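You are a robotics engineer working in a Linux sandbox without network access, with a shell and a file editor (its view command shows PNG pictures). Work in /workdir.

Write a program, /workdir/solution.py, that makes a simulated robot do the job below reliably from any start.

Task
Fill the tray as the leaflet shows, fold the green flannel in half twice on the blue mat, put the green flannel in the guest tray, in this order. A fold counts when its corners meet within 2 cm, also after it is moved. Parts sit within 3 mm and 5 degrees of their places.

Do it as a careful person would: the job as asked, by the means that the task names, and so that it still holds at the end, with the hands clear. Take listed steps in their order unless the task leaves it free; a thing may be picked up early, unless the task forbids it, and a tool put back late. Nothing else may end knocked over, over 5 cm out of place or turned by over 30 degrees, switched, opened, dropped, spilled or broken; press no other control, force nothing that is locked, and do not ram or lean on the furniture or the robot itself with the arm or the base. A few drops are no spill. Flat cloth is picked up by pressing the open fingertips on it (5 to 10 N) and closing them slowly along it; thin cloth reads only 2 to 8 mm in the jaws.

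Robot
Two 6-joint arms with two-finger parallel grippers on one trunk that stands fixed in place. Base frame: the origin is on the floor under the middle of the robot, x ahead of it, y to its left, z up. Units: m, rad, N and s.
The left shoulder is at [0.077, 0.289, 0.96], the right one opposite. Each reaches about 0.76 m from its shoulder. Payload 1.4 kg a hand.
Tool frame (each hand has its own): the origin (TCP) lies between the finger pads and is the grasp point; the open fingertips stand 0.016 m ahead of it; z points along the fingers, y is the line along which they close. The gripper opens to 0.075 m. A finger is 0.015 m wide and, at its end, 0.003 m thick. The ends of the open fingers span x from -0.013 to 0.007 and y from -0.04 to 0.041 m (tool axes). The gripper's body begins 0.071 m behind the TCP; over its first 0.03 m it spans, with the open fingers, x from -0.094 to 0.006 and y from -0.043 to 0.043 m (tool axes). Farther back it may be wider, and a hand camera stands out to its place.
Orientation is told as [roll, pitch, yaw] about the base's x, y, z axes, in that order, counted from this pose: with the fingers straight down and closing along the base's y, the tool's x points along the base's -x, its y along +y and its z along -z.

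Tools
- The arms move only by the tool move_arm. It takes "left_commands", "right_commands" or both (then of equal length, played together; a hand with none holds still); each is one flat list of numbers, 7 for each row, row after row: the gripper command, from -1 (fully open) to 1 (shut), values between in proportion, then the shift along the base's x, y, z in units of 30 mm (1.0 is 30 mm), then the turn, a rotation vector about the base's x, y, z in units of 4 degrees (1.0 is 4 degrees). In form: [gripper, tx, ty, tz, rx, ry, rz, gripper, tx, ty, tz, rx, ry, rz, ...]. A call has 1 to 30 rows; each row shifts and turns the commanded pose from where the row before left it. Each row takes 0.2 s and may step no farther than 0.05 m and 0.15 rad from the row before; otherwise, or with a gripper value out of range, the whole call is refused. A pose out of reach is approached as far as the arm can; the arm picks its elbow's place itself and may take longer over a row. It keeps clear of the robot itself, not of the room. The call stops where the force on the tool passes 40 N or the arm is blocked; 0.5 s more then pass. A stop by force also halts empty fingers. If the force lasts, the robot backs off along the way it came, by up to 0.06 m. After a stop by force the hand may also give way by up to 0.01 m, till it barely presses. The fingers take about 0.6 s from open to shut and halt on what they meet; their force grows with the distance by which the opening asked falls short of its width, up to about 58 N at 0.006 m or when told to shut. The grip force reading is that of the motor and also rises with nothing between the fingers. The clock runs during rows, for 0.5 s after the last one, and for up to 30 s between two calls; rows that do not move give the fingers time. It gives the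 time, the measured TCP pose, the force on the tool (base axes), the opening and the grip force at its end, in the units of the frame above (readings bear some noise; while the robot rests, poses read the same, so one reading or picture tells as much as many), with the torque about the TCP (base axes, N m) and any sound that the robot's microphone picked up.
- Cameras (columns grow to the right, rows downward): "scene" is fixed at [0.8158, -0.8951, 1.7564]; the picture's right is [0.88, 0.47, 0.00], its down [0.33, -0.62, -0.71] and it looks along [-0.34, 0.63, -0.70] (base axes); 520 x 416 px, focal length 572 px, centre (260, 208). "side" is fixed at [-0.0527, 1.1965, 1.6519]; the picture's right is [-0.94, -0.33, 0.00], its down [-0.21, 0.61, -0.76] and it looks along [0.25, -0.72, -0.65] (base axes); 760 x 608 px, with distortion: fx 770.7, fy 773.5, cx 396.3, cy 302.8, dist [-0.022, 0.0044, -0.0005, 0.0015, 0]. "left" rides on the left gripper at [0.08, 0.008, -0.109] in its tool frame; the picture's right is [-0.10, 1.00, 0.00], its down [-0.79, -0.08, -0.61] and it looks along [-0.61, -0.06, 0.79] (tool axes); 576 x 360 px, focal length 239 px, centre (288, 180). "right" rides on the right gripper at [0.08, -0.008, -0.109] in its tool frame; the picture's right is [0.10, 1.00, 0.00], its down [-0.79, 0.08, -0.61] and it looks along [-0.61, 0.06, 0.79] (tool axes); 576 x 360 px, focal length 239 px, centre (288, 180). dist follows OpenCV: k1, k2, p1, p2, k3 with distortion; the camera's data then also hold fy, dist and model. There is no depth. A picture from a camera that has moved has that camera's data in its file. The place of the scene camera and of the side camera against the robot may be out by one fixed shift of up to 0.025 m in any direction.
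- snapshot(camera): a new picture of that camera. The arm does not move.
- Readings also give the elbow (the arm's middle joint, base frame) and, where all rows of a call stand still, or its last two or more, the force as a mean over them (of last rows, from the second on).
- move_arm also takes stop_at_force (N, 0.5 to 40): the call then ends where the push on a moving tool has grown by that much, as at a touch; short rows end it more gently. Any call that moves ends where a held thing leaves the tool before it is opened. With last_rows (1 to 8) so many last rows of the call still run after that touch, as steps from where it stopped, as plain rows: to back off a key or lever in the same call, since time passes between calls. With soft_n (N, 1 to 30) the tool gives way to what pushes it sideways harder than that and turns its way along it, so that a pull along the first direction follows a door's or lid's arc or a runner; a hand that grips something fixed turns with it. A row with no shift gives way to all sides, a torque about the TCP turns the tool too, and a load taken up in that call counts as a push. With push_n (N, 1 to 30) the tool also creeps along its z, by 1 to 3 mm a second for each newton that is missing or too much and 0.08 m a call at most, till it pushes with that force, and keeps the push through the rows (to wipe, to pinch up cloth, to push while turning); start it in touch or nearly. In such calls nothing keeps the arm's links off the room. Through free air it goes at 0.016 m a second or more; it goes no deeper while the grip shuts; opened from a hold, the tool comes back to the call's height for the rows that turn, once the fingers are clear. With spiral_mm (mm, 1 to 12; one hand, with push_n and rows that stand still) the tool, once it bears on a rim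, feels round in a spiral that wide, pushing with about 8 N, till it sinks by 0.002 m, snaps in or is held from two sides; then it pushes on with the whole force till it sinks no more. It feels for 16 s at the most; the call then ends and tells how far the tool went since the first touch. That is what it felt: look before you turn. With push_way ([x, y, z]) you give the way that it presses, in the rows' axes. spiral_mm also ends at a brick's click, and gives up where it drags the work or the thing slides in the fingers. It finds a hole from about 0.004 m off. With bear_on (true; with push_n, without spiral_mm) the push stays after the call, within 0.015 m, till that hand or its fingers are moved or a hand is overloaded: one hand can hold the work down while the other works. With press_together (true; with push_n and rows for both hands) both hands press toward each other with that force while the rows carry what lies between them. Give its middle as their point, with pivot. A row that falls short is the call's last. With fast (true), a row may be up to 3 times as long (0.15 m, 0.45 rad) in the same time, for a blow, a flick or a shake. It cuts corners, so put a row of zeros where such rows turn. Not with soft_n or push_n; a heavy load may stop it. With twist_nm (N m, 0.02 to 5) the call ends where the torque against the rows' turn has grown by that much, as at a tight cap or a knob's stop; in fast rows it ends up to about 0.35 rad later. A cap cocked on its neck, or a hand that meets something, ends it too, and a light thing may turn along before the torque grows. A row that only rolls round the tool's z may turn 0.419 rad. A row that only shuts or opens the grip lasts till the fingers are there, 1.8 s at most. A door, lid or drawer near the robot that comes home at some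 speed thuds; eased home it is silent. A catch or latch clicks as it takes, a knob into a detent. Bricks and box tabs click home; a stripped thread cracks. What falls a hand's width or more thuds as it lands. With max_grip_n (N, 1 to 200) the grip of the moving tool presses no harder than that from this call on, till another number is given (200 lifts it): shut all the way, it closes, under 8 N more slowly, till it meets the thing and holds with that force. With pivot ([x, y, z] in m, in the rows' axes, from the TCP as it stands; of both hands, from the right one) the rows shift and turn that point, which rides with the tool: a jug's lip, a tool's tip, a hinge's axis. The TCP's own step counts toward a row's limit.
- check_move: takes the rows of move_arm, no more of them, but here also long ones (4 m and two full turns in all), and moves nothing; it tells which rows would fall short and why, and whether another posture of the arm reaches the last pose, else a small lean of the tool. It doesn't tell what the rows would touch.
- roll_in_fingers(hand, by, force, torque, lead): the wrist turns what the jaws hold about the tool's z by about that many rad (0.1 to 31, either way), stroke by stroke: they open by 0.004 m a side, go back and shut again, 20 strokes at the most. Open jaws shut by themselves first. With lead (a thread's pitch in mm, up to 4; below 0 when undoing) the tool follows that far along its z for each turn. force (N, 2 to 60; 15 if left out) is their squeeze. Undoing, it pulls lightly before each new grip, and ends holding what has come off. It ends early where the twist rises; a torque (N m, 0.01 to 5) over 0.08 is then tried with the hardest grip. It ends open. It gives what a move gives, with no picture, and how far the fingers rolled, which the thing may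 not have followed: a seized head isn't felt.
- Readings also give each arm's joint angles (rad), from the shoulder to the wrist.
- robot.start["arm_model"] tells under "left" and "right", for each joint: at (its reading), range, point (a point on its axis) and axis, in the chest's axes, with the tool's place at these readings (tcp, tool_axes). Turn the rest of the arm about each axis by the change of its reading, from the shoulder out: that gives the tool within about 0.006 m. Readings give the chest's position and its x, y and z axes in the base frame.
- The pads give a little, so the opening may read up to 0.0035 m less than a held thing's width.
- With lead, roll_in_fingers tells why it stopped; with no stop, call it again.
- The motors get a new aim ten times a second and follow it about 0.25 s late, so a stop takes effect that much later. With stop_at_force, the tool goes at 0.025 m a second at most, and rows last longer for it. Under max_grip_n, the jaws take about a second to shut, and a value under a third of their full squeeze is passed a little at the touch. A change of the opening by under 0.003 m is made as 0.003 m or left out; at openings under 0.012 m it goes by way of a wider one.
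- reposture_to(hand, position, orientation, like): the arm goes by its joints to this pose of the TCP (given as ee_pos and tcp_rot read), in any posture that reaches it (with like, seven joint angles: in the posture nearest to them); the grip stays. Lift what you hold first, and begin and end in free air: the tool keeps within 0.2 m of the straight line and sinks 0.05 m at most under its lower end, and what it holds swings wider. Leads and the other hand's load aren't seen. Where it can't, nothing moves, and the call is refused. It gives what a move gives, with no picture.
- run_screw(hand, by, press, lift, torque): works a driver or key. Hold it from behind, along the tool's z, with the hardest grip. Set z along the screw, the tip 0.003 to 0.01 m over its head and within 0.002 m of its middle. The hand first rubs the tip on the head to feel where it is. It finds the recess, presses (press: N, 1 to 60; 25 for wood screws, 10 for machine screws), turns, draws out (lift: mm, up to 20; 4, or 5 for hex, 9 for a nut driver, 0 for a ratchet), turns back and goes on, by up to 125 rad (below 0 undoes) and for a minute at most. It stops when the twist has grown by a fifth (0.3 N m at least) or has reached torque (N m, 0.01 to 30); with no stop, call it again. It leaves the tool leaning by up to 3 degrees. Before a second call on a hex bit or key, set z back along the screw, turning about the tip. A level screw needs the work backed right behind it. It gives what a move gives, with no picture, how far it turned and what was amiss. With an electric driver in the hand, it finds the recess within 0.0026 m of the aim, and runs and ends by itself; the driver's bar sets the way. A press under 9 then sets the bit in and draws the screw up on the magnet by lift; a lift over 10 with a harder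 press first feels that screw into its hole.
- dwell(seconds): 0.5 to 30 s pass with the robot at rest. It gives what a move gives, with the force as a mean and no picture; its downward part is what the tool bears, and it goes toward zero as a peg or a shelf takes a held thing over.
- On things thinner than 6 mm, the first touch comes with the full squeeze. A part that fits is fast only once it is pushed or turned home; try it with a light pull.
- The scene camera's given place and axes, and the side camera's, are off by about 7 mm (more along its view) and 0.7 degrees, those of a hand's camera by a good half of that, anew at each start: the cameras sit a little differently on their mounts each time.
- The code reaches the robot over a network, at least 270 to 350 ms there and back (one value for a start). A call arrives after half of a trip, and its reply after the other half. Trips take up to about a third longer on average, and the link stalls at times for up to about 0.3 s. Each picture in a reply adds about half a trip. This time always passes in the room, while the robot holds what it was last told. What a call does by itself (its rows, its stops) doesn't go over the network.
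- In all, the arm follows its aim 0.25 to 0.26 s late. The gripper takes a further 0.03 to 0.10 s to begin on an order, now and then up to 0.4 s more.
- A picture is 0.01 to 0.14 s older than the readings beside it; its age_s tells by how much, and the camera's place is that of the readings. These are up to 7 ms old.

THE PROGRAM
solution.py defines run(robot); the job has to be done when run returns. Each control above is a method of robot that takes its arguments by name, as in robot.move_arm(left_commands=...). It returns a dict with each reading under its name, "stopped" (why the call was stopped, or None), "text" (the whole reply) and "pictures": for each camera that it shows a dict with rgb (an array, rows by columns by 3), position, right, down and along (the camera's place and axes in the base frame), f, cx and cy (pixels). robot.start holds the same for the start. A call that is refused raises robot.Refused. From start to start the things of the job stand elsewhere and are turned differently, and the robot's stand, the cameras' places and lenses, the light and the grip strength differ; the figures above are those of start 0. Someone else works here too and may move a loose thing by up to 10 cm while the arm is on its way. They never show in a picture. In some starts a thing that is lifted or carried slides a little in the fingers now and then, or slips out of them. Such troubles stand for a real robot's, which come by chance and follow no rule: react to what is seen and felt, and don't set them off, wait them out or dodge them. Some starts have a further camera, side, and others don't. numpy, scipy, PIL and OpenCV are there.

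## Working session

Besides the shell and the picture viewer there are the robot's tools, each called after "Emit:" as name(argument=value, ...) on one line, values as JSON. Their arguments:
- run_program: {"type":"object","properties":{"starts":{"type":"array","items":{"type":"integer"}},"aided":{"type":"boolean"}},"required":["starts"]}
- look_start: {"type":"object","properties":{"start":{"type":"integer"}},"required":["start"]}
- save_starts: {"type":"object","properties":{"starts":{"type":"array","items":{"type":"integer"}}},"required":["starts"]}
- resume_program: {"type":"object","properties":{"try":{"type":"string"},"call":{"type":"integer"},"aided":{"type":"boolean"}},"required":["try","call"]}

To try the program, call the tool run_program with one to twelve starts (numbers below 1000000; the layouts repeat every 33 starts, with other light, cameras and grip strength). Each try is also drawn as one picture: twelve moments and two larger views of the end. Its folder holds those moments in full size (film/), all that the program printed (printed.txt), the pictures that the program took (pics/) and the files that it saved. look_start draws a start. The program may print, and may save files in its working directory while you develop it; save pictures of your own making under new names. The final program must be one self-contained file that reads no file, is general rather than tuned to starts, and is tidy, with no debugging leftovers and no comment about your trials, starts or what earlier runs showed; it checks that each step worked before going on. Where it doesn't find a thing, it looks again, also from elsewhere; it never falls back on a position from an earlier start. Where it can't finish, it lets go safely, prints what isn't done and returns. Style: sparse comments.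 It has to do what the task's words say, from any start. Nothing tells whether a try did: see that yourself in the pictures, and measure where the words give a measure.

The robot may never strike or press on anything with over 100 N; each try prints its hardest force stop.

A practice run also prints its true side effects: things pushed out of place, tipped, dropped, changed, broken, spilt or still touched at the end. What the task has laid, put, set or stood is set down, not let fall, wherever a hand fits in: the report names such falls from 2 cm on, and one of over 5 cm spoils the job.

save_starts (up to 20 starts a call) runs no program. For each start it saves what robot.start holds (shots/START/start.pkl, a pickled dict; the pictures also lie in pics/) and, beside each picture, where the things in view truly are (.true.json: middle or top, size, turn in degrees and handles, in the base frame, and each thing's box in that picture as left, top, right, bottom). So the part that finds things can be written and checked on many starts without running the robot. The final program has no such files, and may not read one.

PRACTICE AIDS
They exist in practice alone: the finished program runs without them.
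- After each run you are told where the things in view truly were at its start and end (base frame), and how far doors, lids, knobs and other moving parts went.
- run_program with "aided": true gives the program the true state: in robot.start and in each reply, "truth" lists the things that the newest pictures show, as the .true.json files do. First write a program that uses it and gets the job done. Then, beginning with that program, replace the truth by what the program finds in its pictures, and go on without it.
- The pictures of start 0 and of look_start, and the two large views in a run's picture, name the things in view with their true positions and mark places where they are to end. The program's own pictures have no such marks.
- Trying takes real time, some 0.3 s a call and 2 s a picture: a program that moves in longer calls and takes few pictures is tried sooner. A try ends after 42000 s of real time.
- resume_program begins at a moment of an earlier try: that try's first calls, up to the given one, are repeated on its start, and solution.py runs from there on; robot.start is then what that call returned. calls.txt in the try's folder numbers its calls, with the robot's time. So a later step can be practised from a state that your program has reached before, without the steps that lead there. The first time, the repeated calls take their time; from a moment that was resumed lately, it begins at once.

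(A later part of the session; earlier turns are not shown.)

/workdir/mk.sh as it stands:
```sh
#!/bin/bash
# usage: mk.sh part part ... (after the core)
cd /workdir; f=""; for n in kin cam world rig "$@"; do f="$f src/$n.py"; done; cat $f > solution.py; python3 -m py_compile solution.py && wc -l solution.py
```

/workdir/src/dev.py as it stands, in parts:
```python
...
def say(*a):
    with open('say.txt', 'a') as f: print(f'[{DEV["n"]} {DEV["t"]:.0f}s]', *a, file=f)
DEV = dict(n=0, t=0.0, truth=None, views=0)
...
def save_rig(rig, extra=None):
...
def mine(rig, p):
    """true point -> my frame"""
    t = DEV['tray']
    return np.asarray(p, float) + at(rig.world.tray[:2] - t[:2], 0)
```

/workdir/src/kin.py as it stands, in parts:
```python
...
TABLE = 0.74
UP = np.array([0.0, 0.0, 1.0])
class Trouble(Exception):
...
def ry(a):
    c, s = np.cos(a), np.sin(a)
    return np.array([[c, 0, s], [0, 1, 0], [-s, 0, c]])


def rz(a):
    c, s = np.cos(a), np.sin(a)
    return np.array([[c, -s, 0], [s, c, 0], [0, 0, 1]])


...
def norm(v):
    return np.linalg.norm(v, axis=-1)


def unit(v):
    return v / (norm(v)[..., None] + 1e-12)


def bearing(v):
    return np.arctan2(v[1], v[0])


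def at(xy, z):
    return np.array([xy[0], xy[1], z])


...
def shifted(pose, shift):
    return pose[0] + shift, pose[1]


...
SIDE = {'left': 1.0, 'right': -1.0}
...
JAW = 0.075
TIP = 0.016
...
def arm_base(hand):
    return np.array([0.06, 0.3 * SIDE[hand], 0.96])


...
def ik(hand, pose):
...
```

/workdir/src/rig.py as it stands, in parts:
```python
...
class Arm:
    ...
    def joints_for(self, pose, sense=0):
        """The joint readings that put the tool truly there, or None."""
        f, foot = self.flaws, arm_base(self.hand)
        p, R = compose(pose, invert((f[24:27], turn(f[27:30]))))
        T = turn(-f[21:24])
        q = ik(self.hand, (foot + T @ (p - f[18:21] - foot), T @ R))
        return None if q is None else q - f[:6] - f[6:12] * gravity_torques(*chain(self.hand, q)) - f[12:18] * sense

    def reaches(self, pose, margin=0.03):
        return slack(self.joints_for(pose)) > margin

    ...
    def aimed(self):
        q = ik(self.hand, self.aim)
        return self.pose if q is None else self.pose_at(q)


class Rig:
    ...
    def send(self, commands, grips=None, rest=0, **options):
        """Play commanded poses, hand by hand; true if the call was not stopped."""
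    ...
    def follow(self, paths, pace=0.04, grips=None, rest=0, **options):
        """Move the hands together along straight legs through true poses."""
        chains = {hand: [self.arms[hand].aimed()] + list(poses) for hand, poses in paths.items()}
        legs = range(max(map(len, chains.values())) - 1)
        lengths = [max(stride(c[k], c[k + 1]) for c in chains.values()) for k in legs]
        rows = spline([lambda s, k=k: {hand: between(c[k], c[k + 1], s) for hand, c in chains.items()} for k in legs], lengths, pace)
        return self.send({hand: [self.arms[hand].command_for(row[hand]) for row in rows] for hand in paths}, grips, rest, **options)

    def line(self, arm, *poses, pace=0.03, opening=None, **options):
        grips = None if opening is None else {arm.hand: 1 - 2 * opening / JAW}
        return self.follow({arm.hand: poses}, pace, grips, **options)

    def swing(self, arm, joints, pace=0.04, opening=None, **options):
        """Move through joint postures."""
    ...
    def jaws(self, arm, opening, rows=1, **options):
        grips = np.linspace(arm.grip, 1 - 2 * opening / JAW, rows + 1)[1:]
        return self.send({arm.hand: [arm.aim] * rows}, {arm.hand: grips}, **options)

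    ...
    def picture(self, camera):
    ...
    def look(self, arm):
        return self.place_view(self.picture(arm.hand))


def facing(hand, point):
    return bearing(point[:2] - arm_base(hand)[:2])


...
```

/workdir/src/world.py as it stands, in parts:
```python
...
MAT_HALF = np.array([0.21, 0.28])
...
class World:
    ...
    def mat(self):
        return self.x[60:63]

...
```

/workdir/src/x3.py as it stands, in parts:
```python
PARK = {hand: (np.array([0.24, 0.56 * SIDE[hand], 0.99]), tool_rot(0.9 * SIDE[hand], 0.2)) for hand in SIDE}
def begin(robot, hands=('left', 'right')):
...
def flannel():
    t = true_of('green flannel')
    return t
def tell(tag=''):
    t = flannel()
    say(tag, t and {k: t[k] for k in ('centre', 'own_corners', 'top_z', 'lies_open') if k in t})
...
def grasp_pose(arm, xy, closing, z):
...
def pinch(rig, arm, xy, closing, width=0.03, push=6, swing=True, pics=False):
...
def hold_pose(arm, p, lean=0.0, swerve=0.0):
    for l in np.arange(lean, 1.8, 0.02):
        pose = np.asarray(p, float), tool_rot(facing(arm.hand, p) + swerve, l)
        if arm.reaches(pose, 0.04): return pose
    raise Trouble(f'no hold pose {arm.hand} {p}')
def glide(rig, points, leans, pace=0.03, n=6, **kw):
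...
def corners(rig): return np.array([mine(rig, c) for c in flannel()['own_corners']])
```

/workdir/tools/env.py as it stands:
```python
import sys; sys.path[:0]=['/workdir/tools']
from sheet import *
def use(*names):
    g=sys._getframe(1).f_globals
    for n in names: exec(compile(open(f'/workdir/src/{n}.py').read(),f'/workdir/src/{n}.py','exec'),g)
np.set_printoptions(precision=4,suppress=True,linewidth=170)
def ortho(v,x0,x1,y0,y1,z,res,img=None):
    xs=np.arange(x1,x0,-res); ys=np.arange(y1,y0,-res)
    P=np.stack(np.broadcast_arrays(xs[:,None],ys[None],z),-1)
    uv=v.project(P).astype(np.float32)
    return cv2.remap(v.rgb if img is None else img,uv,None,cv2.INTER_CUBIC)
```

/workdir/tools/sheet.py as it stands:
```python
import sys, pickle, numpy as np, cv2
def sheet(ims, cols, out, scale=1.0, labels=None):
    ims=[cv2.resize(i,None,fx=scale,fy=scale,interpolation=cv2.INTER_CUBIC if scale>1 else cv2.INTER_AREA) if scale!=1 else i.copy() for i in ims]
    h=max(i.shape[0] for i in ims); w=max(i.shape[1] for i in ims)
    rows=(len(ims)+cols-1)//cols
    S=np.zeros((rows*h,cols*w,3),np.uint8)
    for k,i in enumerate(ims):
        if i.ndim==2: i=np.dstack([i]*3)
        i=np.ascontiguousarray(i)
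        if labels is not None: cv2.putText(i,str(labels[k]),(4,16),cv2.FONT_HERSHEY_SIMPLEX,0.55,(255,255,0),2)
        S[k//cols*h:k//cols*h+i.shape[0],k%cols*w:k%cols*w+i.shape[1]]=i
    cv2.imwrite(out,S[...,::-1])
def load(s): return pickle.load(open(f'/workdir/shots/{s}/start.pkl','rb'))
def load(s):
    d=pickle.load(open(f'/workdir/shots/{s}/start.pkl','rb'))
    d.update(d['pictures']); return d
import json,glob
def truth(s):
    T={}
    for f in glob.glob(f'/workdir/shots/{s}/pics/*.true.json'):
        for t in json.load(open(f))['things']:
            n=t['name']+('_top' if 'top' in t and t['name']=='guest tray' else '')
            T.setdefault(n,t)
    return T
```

View /workdir/v/a.png

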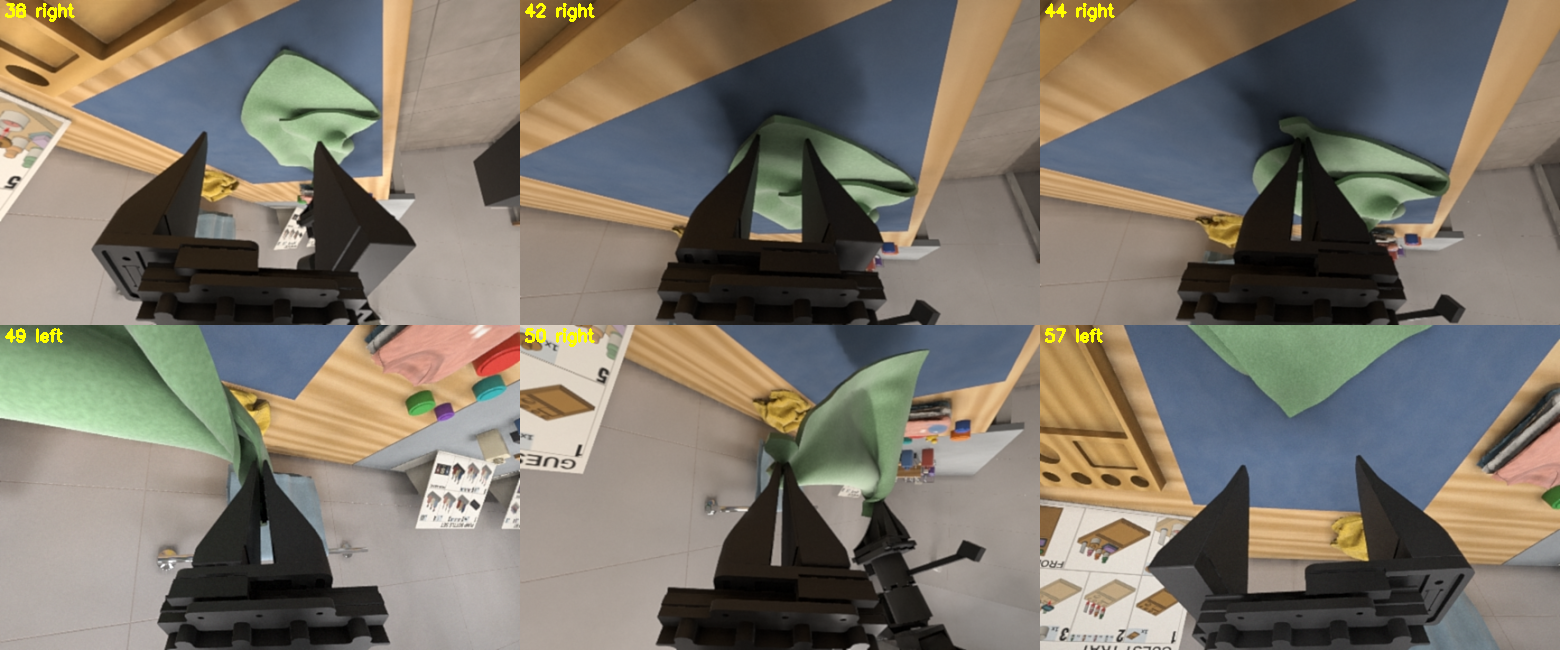

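```bash
cd /workdir
cat >> src/x3.py <<'E'
def need(arm):
    if arm.opening < 0.0006: raise Trouble(arm.hand + ' empty')
def tipof(arm): return arm.pose[0] + TIP * arm.pose[1][:, 2]
def survey(rig, arm, centre, both=True):
    vs = []
    for dx in ((-0.2, -0.08) if both else (-0.16,)):
        p = np.array([max(centre[0] + dx + 0.07, 0.2), centre[1], 1.02])
        rig.swing(arm, [arm.joints_for(hold_pose(arm, p, 0.05, -facing(arm.hand, p)))], opening=JAW)
        vs.append(rig.look(arm))
    tell('survey')
    return vs
def release(rig, arm, width=0.035):
    rig.jaws(arm, width, rows=3)
    rig.line(arm, shifted(arm.aimed(), 0.06 * UP), pace=0.02)
def two_hand_lay(rig, span, x_end, z_end):
    L, R = rig.arms['left'], rig.arms['right']
    x0, y0 = rig.world.mat[:2] - MAT_HALF
    y = y0 + 0.04
    xs = min(0.06 + np.sqrt(0.735 ** 2 - (y + 0.3) ** 2), x_end + 0.38)
    a, d = np.array([xs, y]), np.array([0.0, 1.0])
    glide(rig, {'left': [at(a + d * span, 1.06)], 'right': [at(a, 1.06)]}, {'left': [0.5], 'right': [0.8]}, rest=3)
    rig.picture('scene'); tell('taut'); say(L.opening, R.opening, L.force, R.force); need(L); need(R)
    depth = 1.06 - corners(rig)[:, 2].min()
    pts = [at(a, TABLE + depth + 0.012), at(a - [0.07, 0], TABLE + depth - 0.02), at([x_end + 0.03, y], z_end + 0.02), at([x_end, y], z_end)]
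    glide(rig, {'left': [p + [0, span, 0] for p in pts], 'right': pts}, {'left': [0.4, 0.3, 0.1, 0.1], 'right': [0.7, 0.6, 0.4, 0.4]}, n=3)
    rig.picture('scene'); tell('laid')
def spread(rig):
    L, R = rig.arms['left'], rig.arms['right']
    x0, y0 = rig.world.mat[:2] - MAT_HALF
    c, centre = corners(rig)[3], mine(rig, flannel()['centre'])
    inward = unit((centre - c)[:2])
    pose = pinch(rig, L, c[:2] + 0.04 * inward, bearing(inward) + np.pi / 2, width=0.04); need(L)
    rig.line(L, shifted(pose, 0.08 * UP))
    H = np.array([x0 + 0.04, y0 + 0.0])
    glide(rig, {'left': [at(H + [0.05, 0.1], 1.0), at(H, 1.21)]}, {'left': [0.6, 1.0]}, rest=3); need(L)
    rig.picture('scene'); tell('hang')
    cs = corners(rig); k = cs[:, 2].argmin(); tip = cs[k]
    length = norm(tipof(L) - tip); say('length', length, L.opening)
    d = unit(np.array([0.25, 1.0]))
    glide(rig, {'left': [at(H, TABLE + length + 0.02), at(H + d * 0.07, TABLE + length - 0.015), at(H + d * (length + 0.02), 0.82), at(H + d * (length + 0.05), 0.80)]}, {'left': [0.8, 0.7, 0.3, 0.3]}, n=3); need(L)
    rig.picture('scene'); tell('trailed')
    tip = corners(rig)[k]
    rig.swing(R, [R.joints_for(hold_pose(R, at(tip[:2] - 0.03 * d, 0.86), 0.6))])
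    rig.look(R)
    way = unit((tip - arm_base('right'))[:2])
    pose = pinch(rig, R, tip[:2] + 0.022 * d - 0.012 * way, facing('right', tip) + np.pi / 2, pics=True); need(R)
    rig.line(R, shifted(pose, 0.04 * UP))
    two_hand_lay(rig, length - 0.04, x0 + 0.03, 0.785)
    release(rig, L)
    survey(rig, L, np.array([x0 + 0.25, y0 + 0.2]), False)
    cs = corners(rig); apex = cs[cs[:, 0].argmax()]
    lean = np.arccos(-grasp_pose(L, apex[:2], np.pi / 2, 0.745)[1][2, 2])
    pose = pinch(rig, L, apex[:2] - [0.022 + 0.025 * lean, 0], np.pi / 2, pics=True); need(L)
    rig.line(L, shifted(pose, 0.05 * UP))
    two_hand_lay(rig, 0.26, max(x0 + 0.03, 0.23), 0.775)
    save_rig(rig, DEV['tray'])
    rig.send({h: [rig.arms[h].aim] * 3 for h in SIDE}, {h: 0.1 for h in SIDE})
    rig.follow({h: [shifted(rig.arms[h].aimed(), 0.08 * UP)] for h in SIDE})
    rig.swing(R, [R.joints_for(hold_pose(R, np.array([0.3, -0.1, 0.98]), 0.4)), ik('right', PARK['right'])])
    survey(rig, L, np.array([x0 + 0.18, y0 + 0.19]))
    save_rig(rig, DEV['tray'])
def arc(a, b, high, n=8, end=0.02):
    return [at(a[:2] + (b[:2] - a[:2]) * (1 - np.cos(t)) / 2, TABLE + 0.012 + TIP + high * np.sin(t) ** 0.8 + (end - 0.012) * t / np.pi) for t in np.arange(1, n + 1) * np.pi / n * 0.9999]
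def carry_over(rig, arm, to, high, end=0.016, yaw=0.0):
    p0, R0 = arm.aimed()
    path = []
    pts = arc(p0, to, high, end=end)
    for k, p in enumerate(pts):
        for lean in np.arange(0, 0.9, 0.02):
            h = facing(arm.hand, p)
            R = rz(h) @ ry(-lean) @ rz(-h) @ rz(yaw * (k + 1) / len(pts)) @ R0
            pose = p - TIP * UP - TIP * R[:, 2], R
            if arm.reaches(pose, 0.04): break
        path.append(pose)
    rig.line(arm, *path, pace=0.025)
E
cat > src/x5.py <<'E'

def run(robot):
    t0 = time.time()
    rig = begin(robot)
    L, R = rig.arms['left'], rig.arms['right']
    survey(rig, L, rig.world.mat[:2] + [0, -0.1], False)
    variant = int(round(flannel()['centre'][0] * 1000)) % 3
    spread(rig)
    say('real', time.time() - t0, 'variant', variant)
    if flannel()['lies_open'] < 0.8: return
    cs = corners(rig)[:, :2]; order = np.argsort(cs[:, 1])
    lo, hi = (c[np.argsort(c[:, 0])] for c in (cs[order[:2]], cs[order[2:]]))
    way = unit(lo.mean(0) - hi.mean(0)); side = unit(hi[1] - hi[0])
    if variant < 2:
        pinch(rig, L, hi.mean(0) + way * (0.012 if variant == 0 else 0.015), bearing(way) + variant * np.pi / 2, pics=True); need(L)
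        carry_over(rig, L, lo.mean(0) - way * 0.012, 0.09)
        rig.picture('scene'); tell('carried')
        release(rig, L)
    else:
        pinch(rig, L, hi[1] + 0.016 * (way - side), bearing(way), pics=True); need(L)
        carry_over(rig, L, lo[1] - 0.016 * (way + side), 0.07)
        rig.picture('scene'); tell('carried')
        release(rig, L)
    survey(rig, L, cs.mean(0))
    say('real', time.time() - t0)
E
./mk.sh x3 x5 dev; cd tools; python3 -c "
from env import *
print([(s,int(round(truth(s)['green flannel']['centre'][0]*1000))%3) for s in range(33)])"
```

```text
1089 solution.py
[(0, 0), (1, 1), (2, 0), (3, 2), (4, 1), (5, 2), (6, 2), (7, 1), (8, 1), (9, 2), (10, 1), (11, 0), (12, 1), (13, 1), (14, 0), (15, 0), (16, 2), (17, 1), (18, 0), (19, 2), (20, 0), (21, 0), (22, 2), (23, 2), (24, 0), (25, 1), (26, 1), (27, 0), (28, 2), (29, 0), (30, 2), (31, 1), (32, 1)]
```

Emit:
run_program(starts=[0,1,3,5,10,18,23,27,31], aided=true)

```text
start 0: the program ran to its end; ended at 162 s after 69 calls; force stops 0; side effects: none; picture: runs/011_start0/film.png
truly, at the start (base frame, m): green mini bottle middle [0.665, -0.061, 0.781], turned 22.0 degrees; orange mini bottle middle [0.614, -0.189, 0.781], turned -105.0 degrees; pink mini bottle middle [0.569, -0.277, 0.781], turned 121.0 degrees; mini toothpaste middle [0.668, -0.148, 0.782], turned 118.0 degrees; teal dish middle [0.326, -0.172, 0.749], turned -90.0 degrees; lilac soap middle [0.413, -0.186, 0.751], turned -32.0 degrees; china pot middle [0.439, -0.294, 0.762], turned -32.0 degrees; red votive candle middle [0.5, -0.188, 0.754], turned 49.0 degrees; bamboo lid middle [0.354, -0.287, 0.753], turned 105.0 degrees; green flannel middle [0.51, 0.286, 0.764], its own corners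 [[0.596, 0.283, 0.748], [0.507, 0.253, 0.743], [0.554, 0.227, 0.76], [0.446, 0.427, 0.744]], 22% lying open; blue mat top [0.48, 0.425, 0.74], turned 90.0 degrees; guest tray top [0.398, 0.0, 0.748], turned -90.0 degrees; guest tray middle [0.455, 0.0, 0.754], turned -90.0 degrees
truly, at the end (base frame, m): green mini bottle middle [0.665, -0.061, 0.781], turned 22.0 degrees; orange mini bottle middle [0.614, -0.189, 0.781], turned -105.0 degrees; pink mini bottle middle [0.569, -0.277, 0.781], turned 121.0 degrees; mini toothpaste middle [0.668, -0.148, 0.782], turned 118.0 degrees; teal dish middle [0.326, -0.172, 0.749], turned -90.0 degrees; lilac soap middle [0.413, -0.186, 0.751], turned -32.0 degrees; china pot middle [0.439, -0.294, 0.762], turned -32.0 degrees; red votive candle middle [0.5, -0.188, 0.754], turned 49.0 degrees; bamboo lid middle [0.354, -0.287, 0.753], turned 105.0 degrees; green flannel middle [0.444, 0.34, 0.748], its own corners [[0.268, 0.455, 0.749], [0.312, 0.188, 0.745], [0.523, 0.376, 0.749], [0.551, 0.443, 0.787]], 69% lying open; blue mat top [0.48, 0.425, 0.74], turned 90.0 degrees; guest tray top [0.398, 0.0, 0.748], turned -90.0 degrees; guest tray middle [0.455, 0.0, 0.754], turned -90.0 degrees

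start 1: the program ran to its end; ended at 101 s after 44 calls; force stops 0; side effects: face towel is still touched; picture: runs/011_start1/film.png
truly, at the start (base frame, m): green mini bottle middle [0.536, -0.273, 0.781], turned -89.0 degrees; orange mini bottle middle [0.63, -0.428, 0.781], turned -82.0 degrees; pink mini bottle middle [0.675, -0.314, 0.781], turned 114.0 degrees; mini toothpaste middle [0.674, -0.256, 0.782], turned -103.0 degrees; teal dish middle [0.369, -0.289, 0.749], turned 71.0 degrees; lilac soap middle [0.467, -0.291, 0.751], turned -112.0 degrees; china pot middle [0.523, -0.386, 0.762], turned 83.0 degrees; red votive candle middle [0.706, -0.375, 0.754], turned -124.0 degrees; bamboo lid middle [0.424, -0.379, 0.753], turned 77.0 degrees; green flannel middle [0.526, 0.249, 0.764], its own corners [[0.609, 0.267, 0.748], [0.528, 0.223, 0.743], [0.589, 0.216, 0.75], [0.437, 0.372, 0.743]], 21% lying open; blue mat top [0.53, 0.325, 0.74], turned 90.0 degrees; guest tray top [0.448, -0.1, 0.748], turned -90.0 degrees; guest tray middle [0.505, -0.1, 0.754], turned -90.0 degrees
truly, at the end (base frame, m): green mini bottle middle [0.536, -0.273, 0.781], turned -89.0 degrees; orange mini bottle middle [0.63, -0.428, 0.781], turned -82.0 degrees; pink mini bottle middle [0.675, -0.314, 0.781], turned 114.0 degrees; mini toothpaste middle [0.674, -0.256, 0.782], turned -103.0 degrees; teal dish middle [0.369, -0.289, 0.749], turned 71.0 degrees; lilac soap middle [0.467, -0.291, 0.751], turned -112.0 degrees; china pot middle [0.523, -0.386, 0.762], turned 83.0 degrees; red votive candle middle [0.706, -0.375, 0.754], turned -124.0 degrees; bamboo lid middle [0.424, -0.379, 0.753], turned 77.0 degrees; green flannel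 middle [0.724, 0.327, 0.933], its own corners [[0.705, 0.334, 0.824], [0.662, 0.286, 0.743], [0.752, 0.393, 0.949], [0.69, 0.309, 0.994]], 12% lying open; blue mat top [0.53, 0.325, 0.74], turned 90.0 degrees; guest tray top [0.448, -0.1, 0.748], turned -90.0 degrees; yellow t-shirt middle [0.833, 0.485, 0.764], its own corners (two of the hem, then the upper outer ends) [[0.807, 0.437, 0.742], [0.776, 0.503, 0.742], [0.802, 0.532, 0.741], [0.89, 0.406, 0.746]], the middle of its top edge [0.829, 0.535, 0.75], 26% lying open; guest tray middle [0.505, -0.1, 0.754], turned -90.0 degrees; hand towel middle [0.932, 0.644, 0.965], its own corners [[0.937, 0.504, 0.828], [0.944, 0.784, 0.835], [0.924, 0.776, 0.853], [0.924, 0.506, 0.859]], 8% lying open; leaflet middle [0.862, -0.21, 0.873], turned -90.0 degrees
       ~~~~^^^^^^^^^^^^
  File "solution.py", line 1008, in run
    spread(rig)
    ~~~~~~^^^^^
  File "solution.py", line 973, in spread
    two_hand_lay(rig, length - 0.04, x0 + 0.03, 0.785)
    ~~~~~~~~~~~~^^^^^^^^^^^^^^^^^^^^^^^^^^^^^^^^^^^^^^
  File "solution.py", line 947, in two_hand_lay
    rig.picture('scene'); tell('taut'); say(L.opening, R.opening, L.force, R.force); need(L); need(R)
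                                                                                              ~~~~^^^
  File "solution.py", line 927, in need
    if arm.opening < 0.0006: raise Trouble(arm.hand + ' empty')
                             ^^^^^^^^^^^^^^^^^^^^^^^^^^^^^^^^^^
<run_path>.Trouble: right empty

start 3: the program ran to its end; ended at 98 s after 42 calls; force stops 0; side effects: face towel is still touched; picture: runs/011_start3/film.png
truly, at the start (base frame, m): green mini bottle middle [0.484, -0.226, 0.781], turned -106.0 degrees; orange mini bottle middle [0.643, -0.179, 0.781], turned -116.0 degrees; pink mini bottle middle [0.521, -0.284, 0.781], turned 127.0 degrees; mini toothpaste middle [0.503, -0.145, 0.782], turned 132.0 degrees; teal dish middle [0.284, -0.184, 0.749], turned 84.0 degrees; lilac soap middle [0.408, -0.198, 0.751], turned 70.0 degrees; china pot middle [0.403, -0.285, 0.762], turned 55.0 degrees; red votive candle middle [0.594, -0.28, 0.754], turned -142.0 degrees; bamboo lid middle [0.311, -0.315, 0.753], turned 77.0 degrees; green flannel middle [0.446, 0.345, 0.764], its own corners [[0.556, 0.386, 0.745], [0.446, 0.31, 0.744], [0.504, 0.294, 0.744], [0.371, 0.486, 0.749]], 23% lying open; blue mat top [0.48, 0.425, 0.74], turned 90.0 degrees; guest tray top [0.398, 0.0, 0.748], turned -90.0 degrees; guest tray middle [0.455, 0.0, 0.754], turned -90.0 degrees
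truly, at the end (base frame, m): green mini bottle middle [0.484, -0.226, 0.781], turned -106.0 degrees; orange mini bottle middle [0.643, -0.179, 0.781], turned -116.0 degrees; pink mini bottle middle [0.521, -0.284, 0.781], turned 127.0 degrees; mini toothpaste middle [0.503, -0.145, 0.782], turned 132.0 degrees; teal dish middle [0.284, -0.184, 0.749], turned 84.0 degrees; lilac soap middle [0.408, -0.198, 0.751], turned 70.0 degrees; china pot middle [0.403, -0.285, 0.762], turned 55.0 degrees; red votive candle middle [0.594, -0.28, 0.754], turned -142.0 degrees; bamboo lid middle [0.311, -0.315, 0.753], turned 77.0 degrees; green flannel middle [0.355, 0.421, 0.754], its own corners [[0.374, 0.37, 0.743], [0.276, 0.258, 0.741], [0.408, 0.379, 0.755], [0.457, 0.593, 0.776]], 46% lying open; blue mat top [0.48, 0.425, 0.74], turned 90.0 degrees; guest tray top [0.398, 0.0, 0.748], turned -90.0 degrees; folded cream t-shirt middle [0.449, 0.804, 0.77], turned -89.0 degrees; folded pink t-shirt middle [0.446, 0.811, 0.79], turned -90.0 degrees; folded blue t-shirt middle [0.453, 0.808, 0.75], turned -91.0 degrees; guest tray middle [0.455, 0.0, 0.754], turned -90.0 degrees
Traceback (most recent call last):
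  File "solution.py", line 1062, in run
    try: _run(Spy(robot))
         ~~~~^^^^^^^^^^^^
  File "solution.py", line 1008, in run
    spread(rig)
    ~~~~~~^^^^^
  File "solution.py", line 971, in spread
    pose = pinch(rig, R, tip[:2] + 0.022 * d - 0.012 * way, facing('right', tip) + np.pi / 2, pics=True); need(R)
                                                                                                          ~~~~^^^
  File "solution.py", line 927, in need
    if arm.opening < 0.0006: raise Trouble(arm.hand + ' empty')
                             ^^^^^^^^^^^^^^^^^^^^^^^^^^^^^^^^^^
<run_path>.Trouble: right empty

start 5: the program ran to its end; ended at 86 s after 35 calls; force stops 0; side effects: face towel is still touched; picture: runs/011_start5/film.png
truly, at the start (base frame, m): green mini bottle middle [0.535, -0.169, 0.781], turned -31.0 degrees; orange mini bottle middle [0.682, -0.115, 0.781], turned -180.0 degrees; pink mini bottle middle [0.537, -0.244, 0.781], turned 113.0 degrees; mini toothpaste middle [0.612, -0.108, 0.782], turned 159.0 degrees; teal dish middle [0.383, -0.125, 0.749], turned 84.0 degrees; lilac soap middle [0.465, -0.142, 0.751], turned -88.0 degrees; china pot middle [0.461, -0.227, 0.762], turned -163.0 degrees; red votive candle middle [0.656, -0.214, 0.754], turned -156.0 degrees; bamboo lid middle [0.348, -0.223, 0.753], turned 81.0 degrees; green flannel middle [0.527, 0.393, 0.766], its own corners [[0.6, 0.493, 0.743], [0.539, 0.367, 0.743], [0.591, 0.388, 0.763], [0.418, 0.483, 0.743]], 26% lying open; blue mat top [0.53, 0.475, 0.74], turned 90.0 degrees; guest tray top [0.448, 0.05, 0.748], turned -90.0 degrees; guest tray middle [0.505, 0.05, 0.754], turned -90.0 degrees
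truly, at the end (base frame, m): green mini bottle middle [0.535, -0.169, 0.781], turned -31.0 degrees; orange mini bottle middle [0.682, -0.115, 0.781], turned -180.0 degrees; pink mini bottle middle [0.537, -0.244, 0.781], turned 113.0 degrees; mini toothpaste middle [0.612, -0.108, 0.782], turned 159.0 degrees; teal dish middle [0.383, -0.125, 0.749], turned 84.0 degrees; lilac soap middle [0.465, -0.142, 0.751], turned -88.0 degrees; china pot middle [0.461, -0.227, 0.762], turned -163.0 degrees; red votive candle middle [0.656, -0.214, 0.754], turned -156.0 degrees; bamboo lid middle [0.348, -0.223, 0.753], turned 81.0 degrees; green flannel middle [0.467, 0.412, 0.759], its own corners [[0.387, 0.394, 0.779], [0.461, 0.236, 0.743], [0.451, 0.319, 0.757], [0.426, 0.514, 0.743]], 36% lying open; blue mat top [0.53, 0.475, 0.74], turned 90.0 degrees; guest tray top [0.448, 0.05, 0.748], turned -90.0 degrees; guest tray middle [0.505, 0.05, 0.754], turned -90.0 degrees; folded cream t-shirt middle [0.499, 0.854, 0.77], turned -89.0 degrees; folded pink t-shirt middle [0.496, 0.861, 0.79], turned -90.0 degrees; folded blue t-shirt middle [0.503, 0.858, 0.75], turned -91.0 degrees
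Traceback (most recent call last):
  File "solution.py", line 1062, in run
    try: _run(Spy(robot))
         ~~~~^^^^^^^^^^^^
  File "solution.py", line 1008, in run
    spread(rig)
    ~~~~~~^^^^^
  File "solution.py", line 971, in spread
    pose = pinch(rig, R, tip[:2] + 0.022 * d - 0.012 * way, facing('right', tip) + np.pi / 2, pics=True); need(R)
  File "solution.py", line 889, in pinch
    if pose is None: raise Trouble('no grasp pose')
                     ^^^^^^^^^^^^^^^^^^^^^^^^^^^^^^
<run_path>.Trouble: no grasp pose

start 10: the program ran to its end; ended at 201 s after 82 calls; force stops 0; side effects: none; picture: runs/011_start10/film.png
truly, at the start (base frame, m): green mini bottle middle [0.602, -0.314, 0.781], turned -179.0 degrees; orange mini bottle middle [0.532, -0.281, 0.781], turned 100.0 degrees; pink mini bottle middle [0.293, -0.266, 0.781], turned -176.0 degrees; mini toothpaste middle [0.406, -0.165, 0.782], turned 78.0 degrees; teal dish middle [0.247, -0.172, 0.749], turned -66.0 degrees; lilac soap middle [0.341, -0.172, 0.751], turned -158.0 degrees; china pot middle [0.466, -0.261, 0.762], turned -29.0 degrees; red votive candle middle [0.522, -0.183, 0.754], turned 86.0 degrees; bamboo lid middle [0.228, -0.276, 0.753], turned -104.0 degrees; green flannel middle [0.469, 0.302, 0.764], its own corners [[0.552, 0.327, 0.744], [0.474, 0.277, 0.743], [0.534, 0.274, 0.76], [0.374, 0.419, 0.745]], 21% lying open; blue mat top [0.43, 0.425, 0.74], turned 90.0 degrees; guest tray top [0.348, 0.0, 0.748], turned -90.0 degrees; guest tray middle [0.405, 0.0, 0.754], turned -90.0 degrees
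truly, at the end (base frame, m): green mini bottle middle [0.602, -0.314, 0.781], turned -179.0 degrees; orange mini bottle middle [0.532, -0.281, 0.781], turned 100.0 degrees; pink mini bottle middle [0.293, -0.266, 0.781], turned -176.0 degrees; mini toothpaste middle [0.406, -0.165, 0.782], turned 78.0 degrees; teal dish middle [0.247, -0.172, 0.749], turned -66.0 degrees; lilac soap middle [0.341, -0.172, 0.751], turned -158.0 degrees; china pot middle [0.466, -0.261, 0.762], turned -29.0 degrees; red votive candle middle [0.522, -0.183, 0.754], turned 86.0 degrees; bamboo lid middle [0.228, -0.276, 0.753], turned -104.0 degrees; green flannel middle [0.399, 0.235, 0.751], its own corners [[0.369, 0.312, 0.753], [0.243, 0.163, 0.743], [0.556, 0.193, 0.743], [0.402, 0.297, 0.77]], 40% lying open; blue mat top [0.43, 0.425, 0.74], turned 90.0 degrees; guest tray top [0.348, 0.0, 0.748], turned -90.0 degrees; guest tray middle [0.405, 0.0, 0.754], turned -90.0 degrees

start 18: the program ran to its end; ended at 97 s after 42 calls; force stops 0; side effects: face towel is still touched; picture: runs/011_start18/film.png
truly, at the start (base frame, m): green mini bottle middle [0.362, -0.352, 0.781], turned -119.0 degrees; orange mini bottle middle [0.528, -0.388, 0.781], turned 168.0 degrees; pink mini bottle middle [0.501, -0.314, 0.781], turned 33.0 degrees; mini toothpaste middle [0.514, -0.245, 0.782], turned -159.0 degrees; teal dish middle [0.261, -0.274, 0.749], turned -111.0 degrees; lilac soap middle [0.588, -0.278, 0.751], turned 97.0 degrees; china pot middle [0.3, -0.433, 0.762], turned 31.0 degrees; red votive candle middle [0.619, -0.373, 0.754], turned 3.0 degrees; bamboo lid middle [0.389, -0.283, 0.753], turned -143.0 degrees; green flannel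 middle [0.48, 0.215, 0.763], its own corners [[0.553, 0.305, 0.744], [0.493, 0.182, 0.743], [0.546, 0.185, 0.751], [0.366, 0.314, 0.743]], 24% lying open; blue mat top [0.43, 0.325, 0.74], turned 90.0 degrees; guest tray top [0.348, -0.1, 0.748], turned -90.0 degrees; guest tray middle [0.405, -0.1, 0.754], turned -90.0 degrees
truly, at the end (base frame, m): green mini bottle middle [0.362, -0.352, 0.781], turned -119.0 degrees; orange mini bottle middle [0.528, -0.388, 0.781], turned 168.0 degrees; pink mini bottle middle [0.501, -0.314, 0.781], turned 33.0 degrees; mini toothpaste middle [0.514, -0.245, 0.782], turned -159.0 degrees; teal dish middle [0.261, -0.274, 0.749], turned -111.0 degrees; lilac soap middle [0.588, -0.278, 0.751], turned 97.0 degrees; china pot middle [0.3, -0.433, 0.762], turned 31.0 degrees; red votive candle middle [0.619, -0.373, 0.754], turned 3.0 degrees; bamboo lid middle [0.389, -0.283, 0.753], turned -143.0 degrees; green flannel middle [0.337, 0.234, 0.758], its own corners [[0.321, 0.128, 0.743], [0.294, 0.058, 0.742], [0.41, 0.226, 0.743], [0.324, 0.353, 0.744]], 29% lying open; blue mat top [0.43, 0.325, 0.74], turned 90.0 degrees; guest tray top [0.348, -0.1, 0.748], turned -90.0 degrees; guest tray middle [0.405, -0.1, 0.754], turned -90.0 degrees; folded cream t-shirt middle [0.399, 0.704, 0.77], turned -89.0 degrees; folded pink t-shirt middle [0.396, 0.711, 0.79], turned -90.0 degrees; folded blue t-shirt middle [0.403, 0.708, 0.75], turned -91.0 degrees
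Traceback (most recent call last):
  File "solution.py", line 1062, in run
    try: _run(Spy(robot))
         ~~~~^^^^^^^^^^^^
  File "solution.py", line 1008, in run
    spread(rig)
    ~~~~~~^^^^^
  File "solution.py", line 971, in spread
    pose = pinch(rig, R, tip[:2] + 0.022 * d - 0.012 * way, facing('right', tip) + np.pi / 2, pics=True); need(R)
                                                                                                          ~~~~^^^
  File "solution.py", line 927, in need
    if arm.opening < 0.0006: raise Trouble(arm.hand + ' empty')
                             ^^^^^^^^^^^^^^^^^^^^^^^^^^^^^^^^^^
<run_path>.Trouble: right empty

start 23: the program ran to its end; ended at 160 s after 68 calls; force stops 0; side effects: none; picture: runs/011_start23/film.png
truly, at the start (base frame, m): green mini bottle middle [0.646, -0.334, 0.781], turned -125.0 degrees; orange mini bottle middle [0.621, -0.249, 0.781], turned 155.0 degrees; pink mini bottle middle [0.492, -0.329, 0.781], turned 74.0 degrees; mini toothpaste middle [0.549, -0.197, 0.782], turned -153.0 degrees; teal dish middle [0.417, -0.333, 0.749], turned 95.0 degrees; lilac soap middle [0.349, -0.223, 0.751], turned -169.0 degrees; china pot middle [0.572, -0.342, 0.762], turned 162.0 degrees; red votive candle middle [0.431, -0.244, 0.754], turned -138.0 degrees; bamboo lid middle [0.512, -0.269, 0.753], turned -90.0 degrees; green flannel middle [0.497, 0.212, 0.763], its own corners [[0.566, 0.304, 0.744], [0.511, 0.179, 0.744], [0.564, 0.181, 0.751], [0.383, 0.312, 0.743]], 24% lying open; blue mat top [0.48, 0.375, 0.74], turned 90.0 degrees; guest tray top [0.398, -0.05, 0.748], turned -90.0 degrees; guest tray middle [0.455, -0.05, 0.754], turned -90.0 degrees
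truly, at the end (base frame, m): green mini bottle middle [0.646, -0.334, 0.781], turned -125.0 degrees; orange mini bottle middle [0.621, -0.249, 0.781], turned 155.0 degrees; pink mini bottle middle [0.492, -0.329, 0.781], turned 74.0 degrees; mini toothpaste middle [0.549, -0.197, 0.782], turned -153.0 degrees; teal dish middle [0.417, -0.333, 0.749], turned 95.0 degrees; lilac soap middle [0.349, -0.223, 0.751], turned -169.0 degrees; china pot middle [0.572, -0.342, 0.762], turned 162.0 degrees; red votive candle middle [0.431, -0.244, 0.754], turned -138.0 degrees; bamboo lid middle [0.512, -0.269, 0.753], turned -90.0 degrees; green flannel middle [0.424, 0.296, 0.746], its own corners [[0.261, 0.425, 0.743], [0.284, 0.133, 0.749], [0.521, 0.328, 0.743], [0.578, 0.432, 0.743]], 76% lying open; blue mat top [0.48, 0.375, 0.74], turned 90.0 degrees; guest tray top [0.398, -0.05, 0.748], turned -90.0 degrees; guest tray middle [0.455, -0.05, 0.754], turned -90.0 degrees

start 27: the program ran to its end; ended at 135 s after 63 calls; force stops 0; side effects: face towel is still touched; picture: runs/011_start27/film.png
truly, at the start (base frame, m): green mini bottle middle [0.369, -0.141, 0.781], turned -86.0 degrees; orange mini bottle middle [0.456, -0.22, 0.781], turned -81.0 degrees; pink mini bottle middle [0.615, -0.047, 0.781], turned -59.0 degrees; mini toothpaste middle [0.502, -0.093, 0.782], turned 25.0 degrees; teal dish middle [0.268, -0.084, 0.749], turned -86.0 degrees; lilac soap middle [0.364, -0.084, 0.751], turned 11.0 degrees; china pot middle [0.363, -0.213, 0.762], turned -14.0 degrees; red votive candle middle [0.519, -0.161, 0.754], turned 90.0 degrees; bamboo lid middle [0.247, -0.189, 0.753], turned 98.0 degrees; green flannel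 middle [0.411, 0.392, 0.765], its own corners [[0.489, 0.431, 0.749], [0.426, 0.362, 0.744], [0.474, 0.364, 0.762], [0.29, 0.483, 0.744]], 22% lying open; blue mat top [0.43, 0.525, 0.74], turned 90.0 degrees; guest tray top [0.348, 0.1, 0.748], turned -90.0 degrees; guest tray middle [0.405, 0.1, 0.754], turned -90.0 degrees
truly, at the end (base frame, m): green mini bottle middle [0.369, -0.141, 0.781], turned -86.0 degrees; orange mini bottle middle [0.456, -0.22, 0.781], turned -81.0 degrees; pink mini bottle middle [0.615, -0.047, 0.781], turned -59.0 degrees; mini toothpaste middle [0.502, -0.093, 0.782], turned 25.0 degrees; teal dish middle [0.268, -0.084, 0.749], turned -86.0 degrees; lilac soap middle [0.364, -0.084, 0.751], turned 11.0 degrees; china pot middle [0.363, -0.213, 0.762], turned -14.0 degrees; red votive candle middle [0.519, -0.161, 0.754], turned 90.0 degrees; bamboo lid middle [0.247, -0.189, 0.753], turned 98.0 degrees; green flannel middle [0.325, 0.41, 0.747], its own corners [[0.285, 0.556, 0.758], [0.254, 0.286, 0.758], [0.444, 0.238, 0.749], [0.466, 0.555, 0.743]], 71% lying open; blue mat top [0.43, 0.525, 0.74], turned 90.0 degrees; guest tray top [0.348, 0.1, 0.748], turned -90.0 degrees; guest tray middle [0.405, 0.1, 0.754], turned -90.0 degrees; folded cream t-shirt middle [0.399, 0.904, 0.77], turned -89.0 degrees; folded pink t-shirt middle [0.396, 0.911, 0.79], turned -90.0 degrees; folded blue t-shirt middle [0.403, 0.908, 0.75], turned -91.0 degrees
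)
         ~~~~^^^^^^^^^^^^
  File "solution.py", line 1008, in run
    spread(rig)
    ~~~~~~^^^^^
  File "solution.py", line 983, in spread
    rig.follow({h: [shifted(rig.arms[h].aimed(), 0.08 * UP)] for h in SIDE})
    ~~~~~~~~~~^^^^^^^^^^^^^^^^^^^^^^^^^^^^^^^^^^^^^^^^^^^^^^^^^^^^^^^^^^^^^^
  File "solution.py", line 755, in follow
    return self.send({hand: [self.arms[hand].command_for(row[hand]) for row in rows] for hand in paths}, grips, rest, **options)
                             ~~~~~~~~~~~~~~~~~~~~~~~~~~~^^^^^^^^^^^
  File "solution.py", line 704, in command_for
    raise Trouble(f'the {self.hand} arm does not reach there')
<run_path>.Trouble: the right arm does not reach there

start 31: the program ran to its end; ended at 140 s after 62 calls; force stops 0; side effects: face towel is still touched; picture: runs/011_start31/film.png
truly, at the start (base frame, m): green mini bottle middle [0.588, -0.173, 0.781], turned -10.0 degrees; orange mini bottle middle [0.545, -0.077, 0.781], turned 97.0 degrees; pink mini bottle middle [0.664, -0.101, 0.781], turned 84.0 degrees; mini toothpaste middle [0.676, 0.07, 0.782], turned 18.0 degrees; teal dish middle [0.339, -0.072, 0.749], turned -15.0 degrees; lilac soap middle [0.489, -0.175, 0.751], turned 145.0 degrees; china pot middle [0.479, -0.091, 0.762], turned -15.0 degrees; red votive candle middle [0.599, -0.119, 0.754], turned -83.0 degrees; bamboo lid middle [0.319, -0.154, 0.753], turned -102.0 degrees; green flannel middle [0.427, 0.426, 0.763], its own corners [[0.511, 0.504, 0.744], [0.443, 0.394, 0.743], [0.493, 0.394, 0.751], [0.313, 0.527, 0.743]], 24% lying open; blue mat top [0.48, 0.525, 0.74], turned 90.0 degrees; guest tray top [0.398, 0.1, 0.748], turned -90.0 degrees; guest tray middle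 [0.455, 0.1, 0.754], turned -90.0 degrees
truly, at the end (base frame, m): green mini bottle middle [0.588, -0.173, 0.781], turned -10.0 degrees; orange mini bottle middle [0.545, -0.077, 0.781], turned 97.0 degrees; pink mini bottle middle [0.664, -0.101, 0.781], turned 84.0 degrees; mini toothpaste middle [0.676, 0.07, 0.782], turned 18.0 degrees; teal dish middle [0.339, -0.072, 0.749], turned -15.0 degrees; lilac soap middle [0.489, -0.175, 0.751], turned 145.0 degrees; china pot middle [0.479, -0.091, 0.762], turned -15.0 degrees; red votive candle middle [0.599, -0.119, 0.754], turned -83.0 degrees; bamboo lid middle [0.319, -0.154, 0.753], turned -102.0 degrees; green flannel middle [0.382, 0.428, 0.749], its own corners [[0.342, 0.561, 0.752], [0.312, 0.272, 0.756], [0.389, 0.447, 0.743], [0.452, 0.579, 0.743]], 47% lying open; blue mat top [0.48, 0.525, 0.74], turned 90.0 degrees; guest tray top [0.398, 0.1, 0.748], turned -90.0 degrees; guest tray middle [0.455, 0.1, 0.754], turned -90.0 degrees; folded cream t-shirt middle [0.449, 0.904, 0.77], turned -89.0 degrees; folded pink t-shirt middle [0.445, 0.911, 0.79], turned -90.0 degrees; folded blue t-shirt middle [0.452, 0.908, 0.75], turned -91.0 degrees
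)
         ~~~~^^^^^^^^^^^^
  File "solution.py", line 1008, in run
    spread(rig)
    ~~~~~~^^^^^
  File "solution.py", line 983, in spread
    rig.follow({h: [shifted(rig.arms[h].aimed(), 0.08 * UP)] for h in SIDE})
    ~~~~~~~~~~^^^^^^^^^^^^^^^^^^^^^^^^^^^^^^^^^^^^^^^^^^^^^^^^^^^^^^^^^^^^^^
  File "solution.py", line 755, in follow
    return self.send({hand: [self.arms[hand].command_for(row[hand]) for row in rows] for hand in paths}, grips, rest, **options)
                             ~~~~~~~~~~~~~~~~~~~~~~~~~~~^^^^^^^^^^^
  File "solution.py", line 704, in command_for
    raise Trouble(f'the {self.hand} arm does not reach there')
<run_path>.Trouble: the right arm does not reach there
```

```bash
cd /workdir; cat > tools/short.py <<'E'
import sys,re,glob,ast,numpy as np
for d in sorted(glob.glob(f'/workdir/runs/{sys.argv[1]}*'),key=lambda d:int(d.split('start')[-1].split('_')[0])):
    print('==',d.split('/')[-1])
    for l in open(d+'/say.txt').read().split('\n')[int(sys.argv[2]):]:
        if len(sys.argv)>3 and not re.search(sys.argv[3],l): continue
        if "{'centre'" in l:
            i=l.index('{'); t=ast.literal_eval(l[i:])
            l=l[:i]+' '.join('(%d,%d,%d)'%(round(c[0]*1e3),round(c[1]*1e3),round((c[2]-.74)*1e3)) for c in t['own_corners'])+f" open {t.get('lies_open')}"
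        if l.strip(): print(l[:200])
E
python3 tools/short.py 011 12 'pinch|laid|survey|carried|real|Trouble|STOP'
```

```text
== 011_start0
[29 64s] pinch left lean 0.0 z [10.   5.2  8.6] f 1.9 5.2 1.8 open 0.007 miss [1.9519 0.817 ]
[42 98s] pinch right lean 0.4 z [8.5 2.1 0.9] f 1.0 3.1 8.3 open 0.0035 miss [ 7.4668 10.4467]
[47 110s] laid (559,353,3) (309,171,9) (487,419,9) (334,439,3) open 0.48
[51 121s] survey (559,352,3) (308,171,9) (489,418,9) (332,440,3) open 0.5
[57 136s] pinch left lean 0.0 z [4.9 2.2 1.5] f 1.7 5.7 7.5 open 0.0043 miss [0.6786 3.1971]
[62 148s] laid (347,457,13) (315,174,8) (524,376,9) (551,442,47) open 0.63
[69 162s] survey (268,455,9) (312,188,5) (523,376,9) (551,443,47) open 0.69
[69 162s] real 437.00651597976685 variant 0
== 011_start1
[41 93s] pinch right lean 0.1 z [6.4 1.8 0.2] f 0.5 4.8 9.1 open 0.0015 miss [ 4.4925 -1.6228]
    if arm.opening < 0.0006: raise Trouble(arm.hand + ' empty')
<run_path>.Trouble: right empty
== 011_start3
[42 98s] pinch right lean 0.5 z [10.2  5.5  5.5] f 1.7 3.9 7.6 open 0.0 miss [ 6.148  14.4527]
    pose = pinch(rig, R, tip[:2] + 0.022 * d - 0.012 * way, facing('right', tip) + np.pi / 2, pics=True); need(R)
    if arm.opening < 0.0006: raise Trouble(arm.hand + ' empty')
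<run_path>.Trouble: right empty
== 011_start5
    pose = pinch(rig, R, tip[:2] + 0.022 * d - 0.012 * way, facing('right', tip) + np.pi / 2, pics=True); need(R)
  File "solution.py", line 889, in pinch
    if pose is None: raise Trouble('no grasp pose')
<run_path>.Trouble: no grasp pose
== 011_start10
[41 99s] pinch right lean 0.35 z [10.5  0.8 -0.3] f 0.7 3.9 6.1 open 0.0015 miss [3.1168 5.981 ]
[46 112s] laid (490,375,3) (254,173,5) (429,410,3) (226,483,3) open 0.48
[50 118s] survey (490,375,3) (254,173,5) (429,410,3) (226,484,3) open 0.48
[56 134s] pinch left lean 0.0 z [3.7 3.4 3.1] f 3.6 7.0 8.5 open 0.0044 miss [-0.9486 -1.5077]
[60 147s] STOP None ["left hand out of reach, approached as far as the arm can: row 19 (row 19: the arm would meet the robot's body; short by 0.005 m and 0.017 rad)"]
[61 147s] laid (286,460,13) (263,176,3) (554,189,3) (522,503,4) open 0.88
[68 167s] survey (208,454,4) (265,159,3) (554,189,3) (522,503,4) open 0.94
[68 167s] real 441.59014081954956 variant 1
[74 183s] pinch left lean 0.0 z [5.2 4.1 3.8] f 3.2 7.2 8.3 open 0.0064 miss [-0.7442 -0.4936]
[76 188s] carried (372,313,25) (243,163,3) (556,193,3) (403,300,34) open 0.4
[82 200s] survey (369,312,13) (243,163,3) (556,193,3) (402,297,30) open 0.4
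[82 200s] real 518.6533498764038
== 011_start18
[40 95s] STOP stopped in row 5 (right hand): the held thing left the tool; the commanded pose is now the measured one []
[42 96s] pinch right lean 0.0 z [8.3 2.2 5. ] f -0.3 5.6 0.6 open 0.0 miss [1.4841 1.4313]
    pose = pinch(rig, R, tip[:2] + 0.022 * d - 0.012 * way, facing('right', tip) + np.pi / 2, pics=True); need(R)
    if arm.opening < 0.0006: raise Trouble(arm.hand + ' empty')
<run_path>.Trouble: right empty
== 011_start23
[41 100s] pinch right lean 0.25 z [8.3 4.5 3.9] f 0.4 3.8 9.4 open 0.0028 miss [6.2183 7.296 ]
[46 112s] laid (564,272,3) (309,133,13) (458,375,14) (337,413,2) open 0.5
[50 119s] survey (564,272,3) (308,133,13) (459,375,13) (337,413,3) open 0.51
[56 133s] pinch left lean 0.05 z [4.2 3.8 2.9] f 4.3 5.8 8.2 open 0.0043 miss [-6.7848 -2.4461]
[61 145s] laid (351,410,12) (317,139,11) (528,331,3) (582,421,3) open 0.65
[68 159s] survey (261,425,3) (284,133,9) (521,328,3) (578,432,3) open 0.76
[68 159s] real 420.47575783729553 variant 2
== 011_start27
[29 60s] pinch left lean 0.0 z [8.4 7.  8.8] f 3.0 6.8 2.6 open 0.0054 miss [5.1887 3.1333]
[42 91s] pinch right lean 0.75 z [7.8 3.8 3.2] f 2.1 4.5 9.2 open 0.0025 miss [7.3307 7.1795]
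[47 102s] laid (488,471,3) (253,277,15) (396,511,10) (284,564,3) open 0.43
[51 109s] survey (487,470,3) (253,277,15) (396,511,10) (276,567,7) open 0.45
[57 121s] pinch left lean 0.0 z [5.3 3.7 2.7] f 2.0 4.7 7.4 open 0.0036 miss [-0.0378  2.7285]
[62 132s] laid (285,562,18) (260,282,16) (448,237,9) (472,554,3) open 0.69
    raise Trouble(f'the {self.hand} arm does not reach there')
<run_path>.Trouble: the right arm does not reach there
== 011_start31
[41 94s] pinch right lean 0.75 z [9.3 6.5 5.1] f 1.3 3.1 5.3 open 0.0024 miss [ 9.1414 19.674 ]
[46 105s] laid (531,450,3) (309,266,21) (438,524,9) (318,551,5) open 0.5
[50 112s] survey (531,450,3) (309,266,20) (438,524,9) (311,550,3) open 0.51
[56 126s] pinch left lean 0.0 z [4.3 3.1 3. ] f 3.5 5.9 8.8 open 0.0044 miss [-6.1623 -1.0649]
[61 138s] laid (348,561,17) (311,272,18) (389,447,3) (452,579,3) open 0.47
    raise Trouble(f'the {self.hand} arm does not reach there')
<run_path>.Trouble: the right arm does not reach there
```

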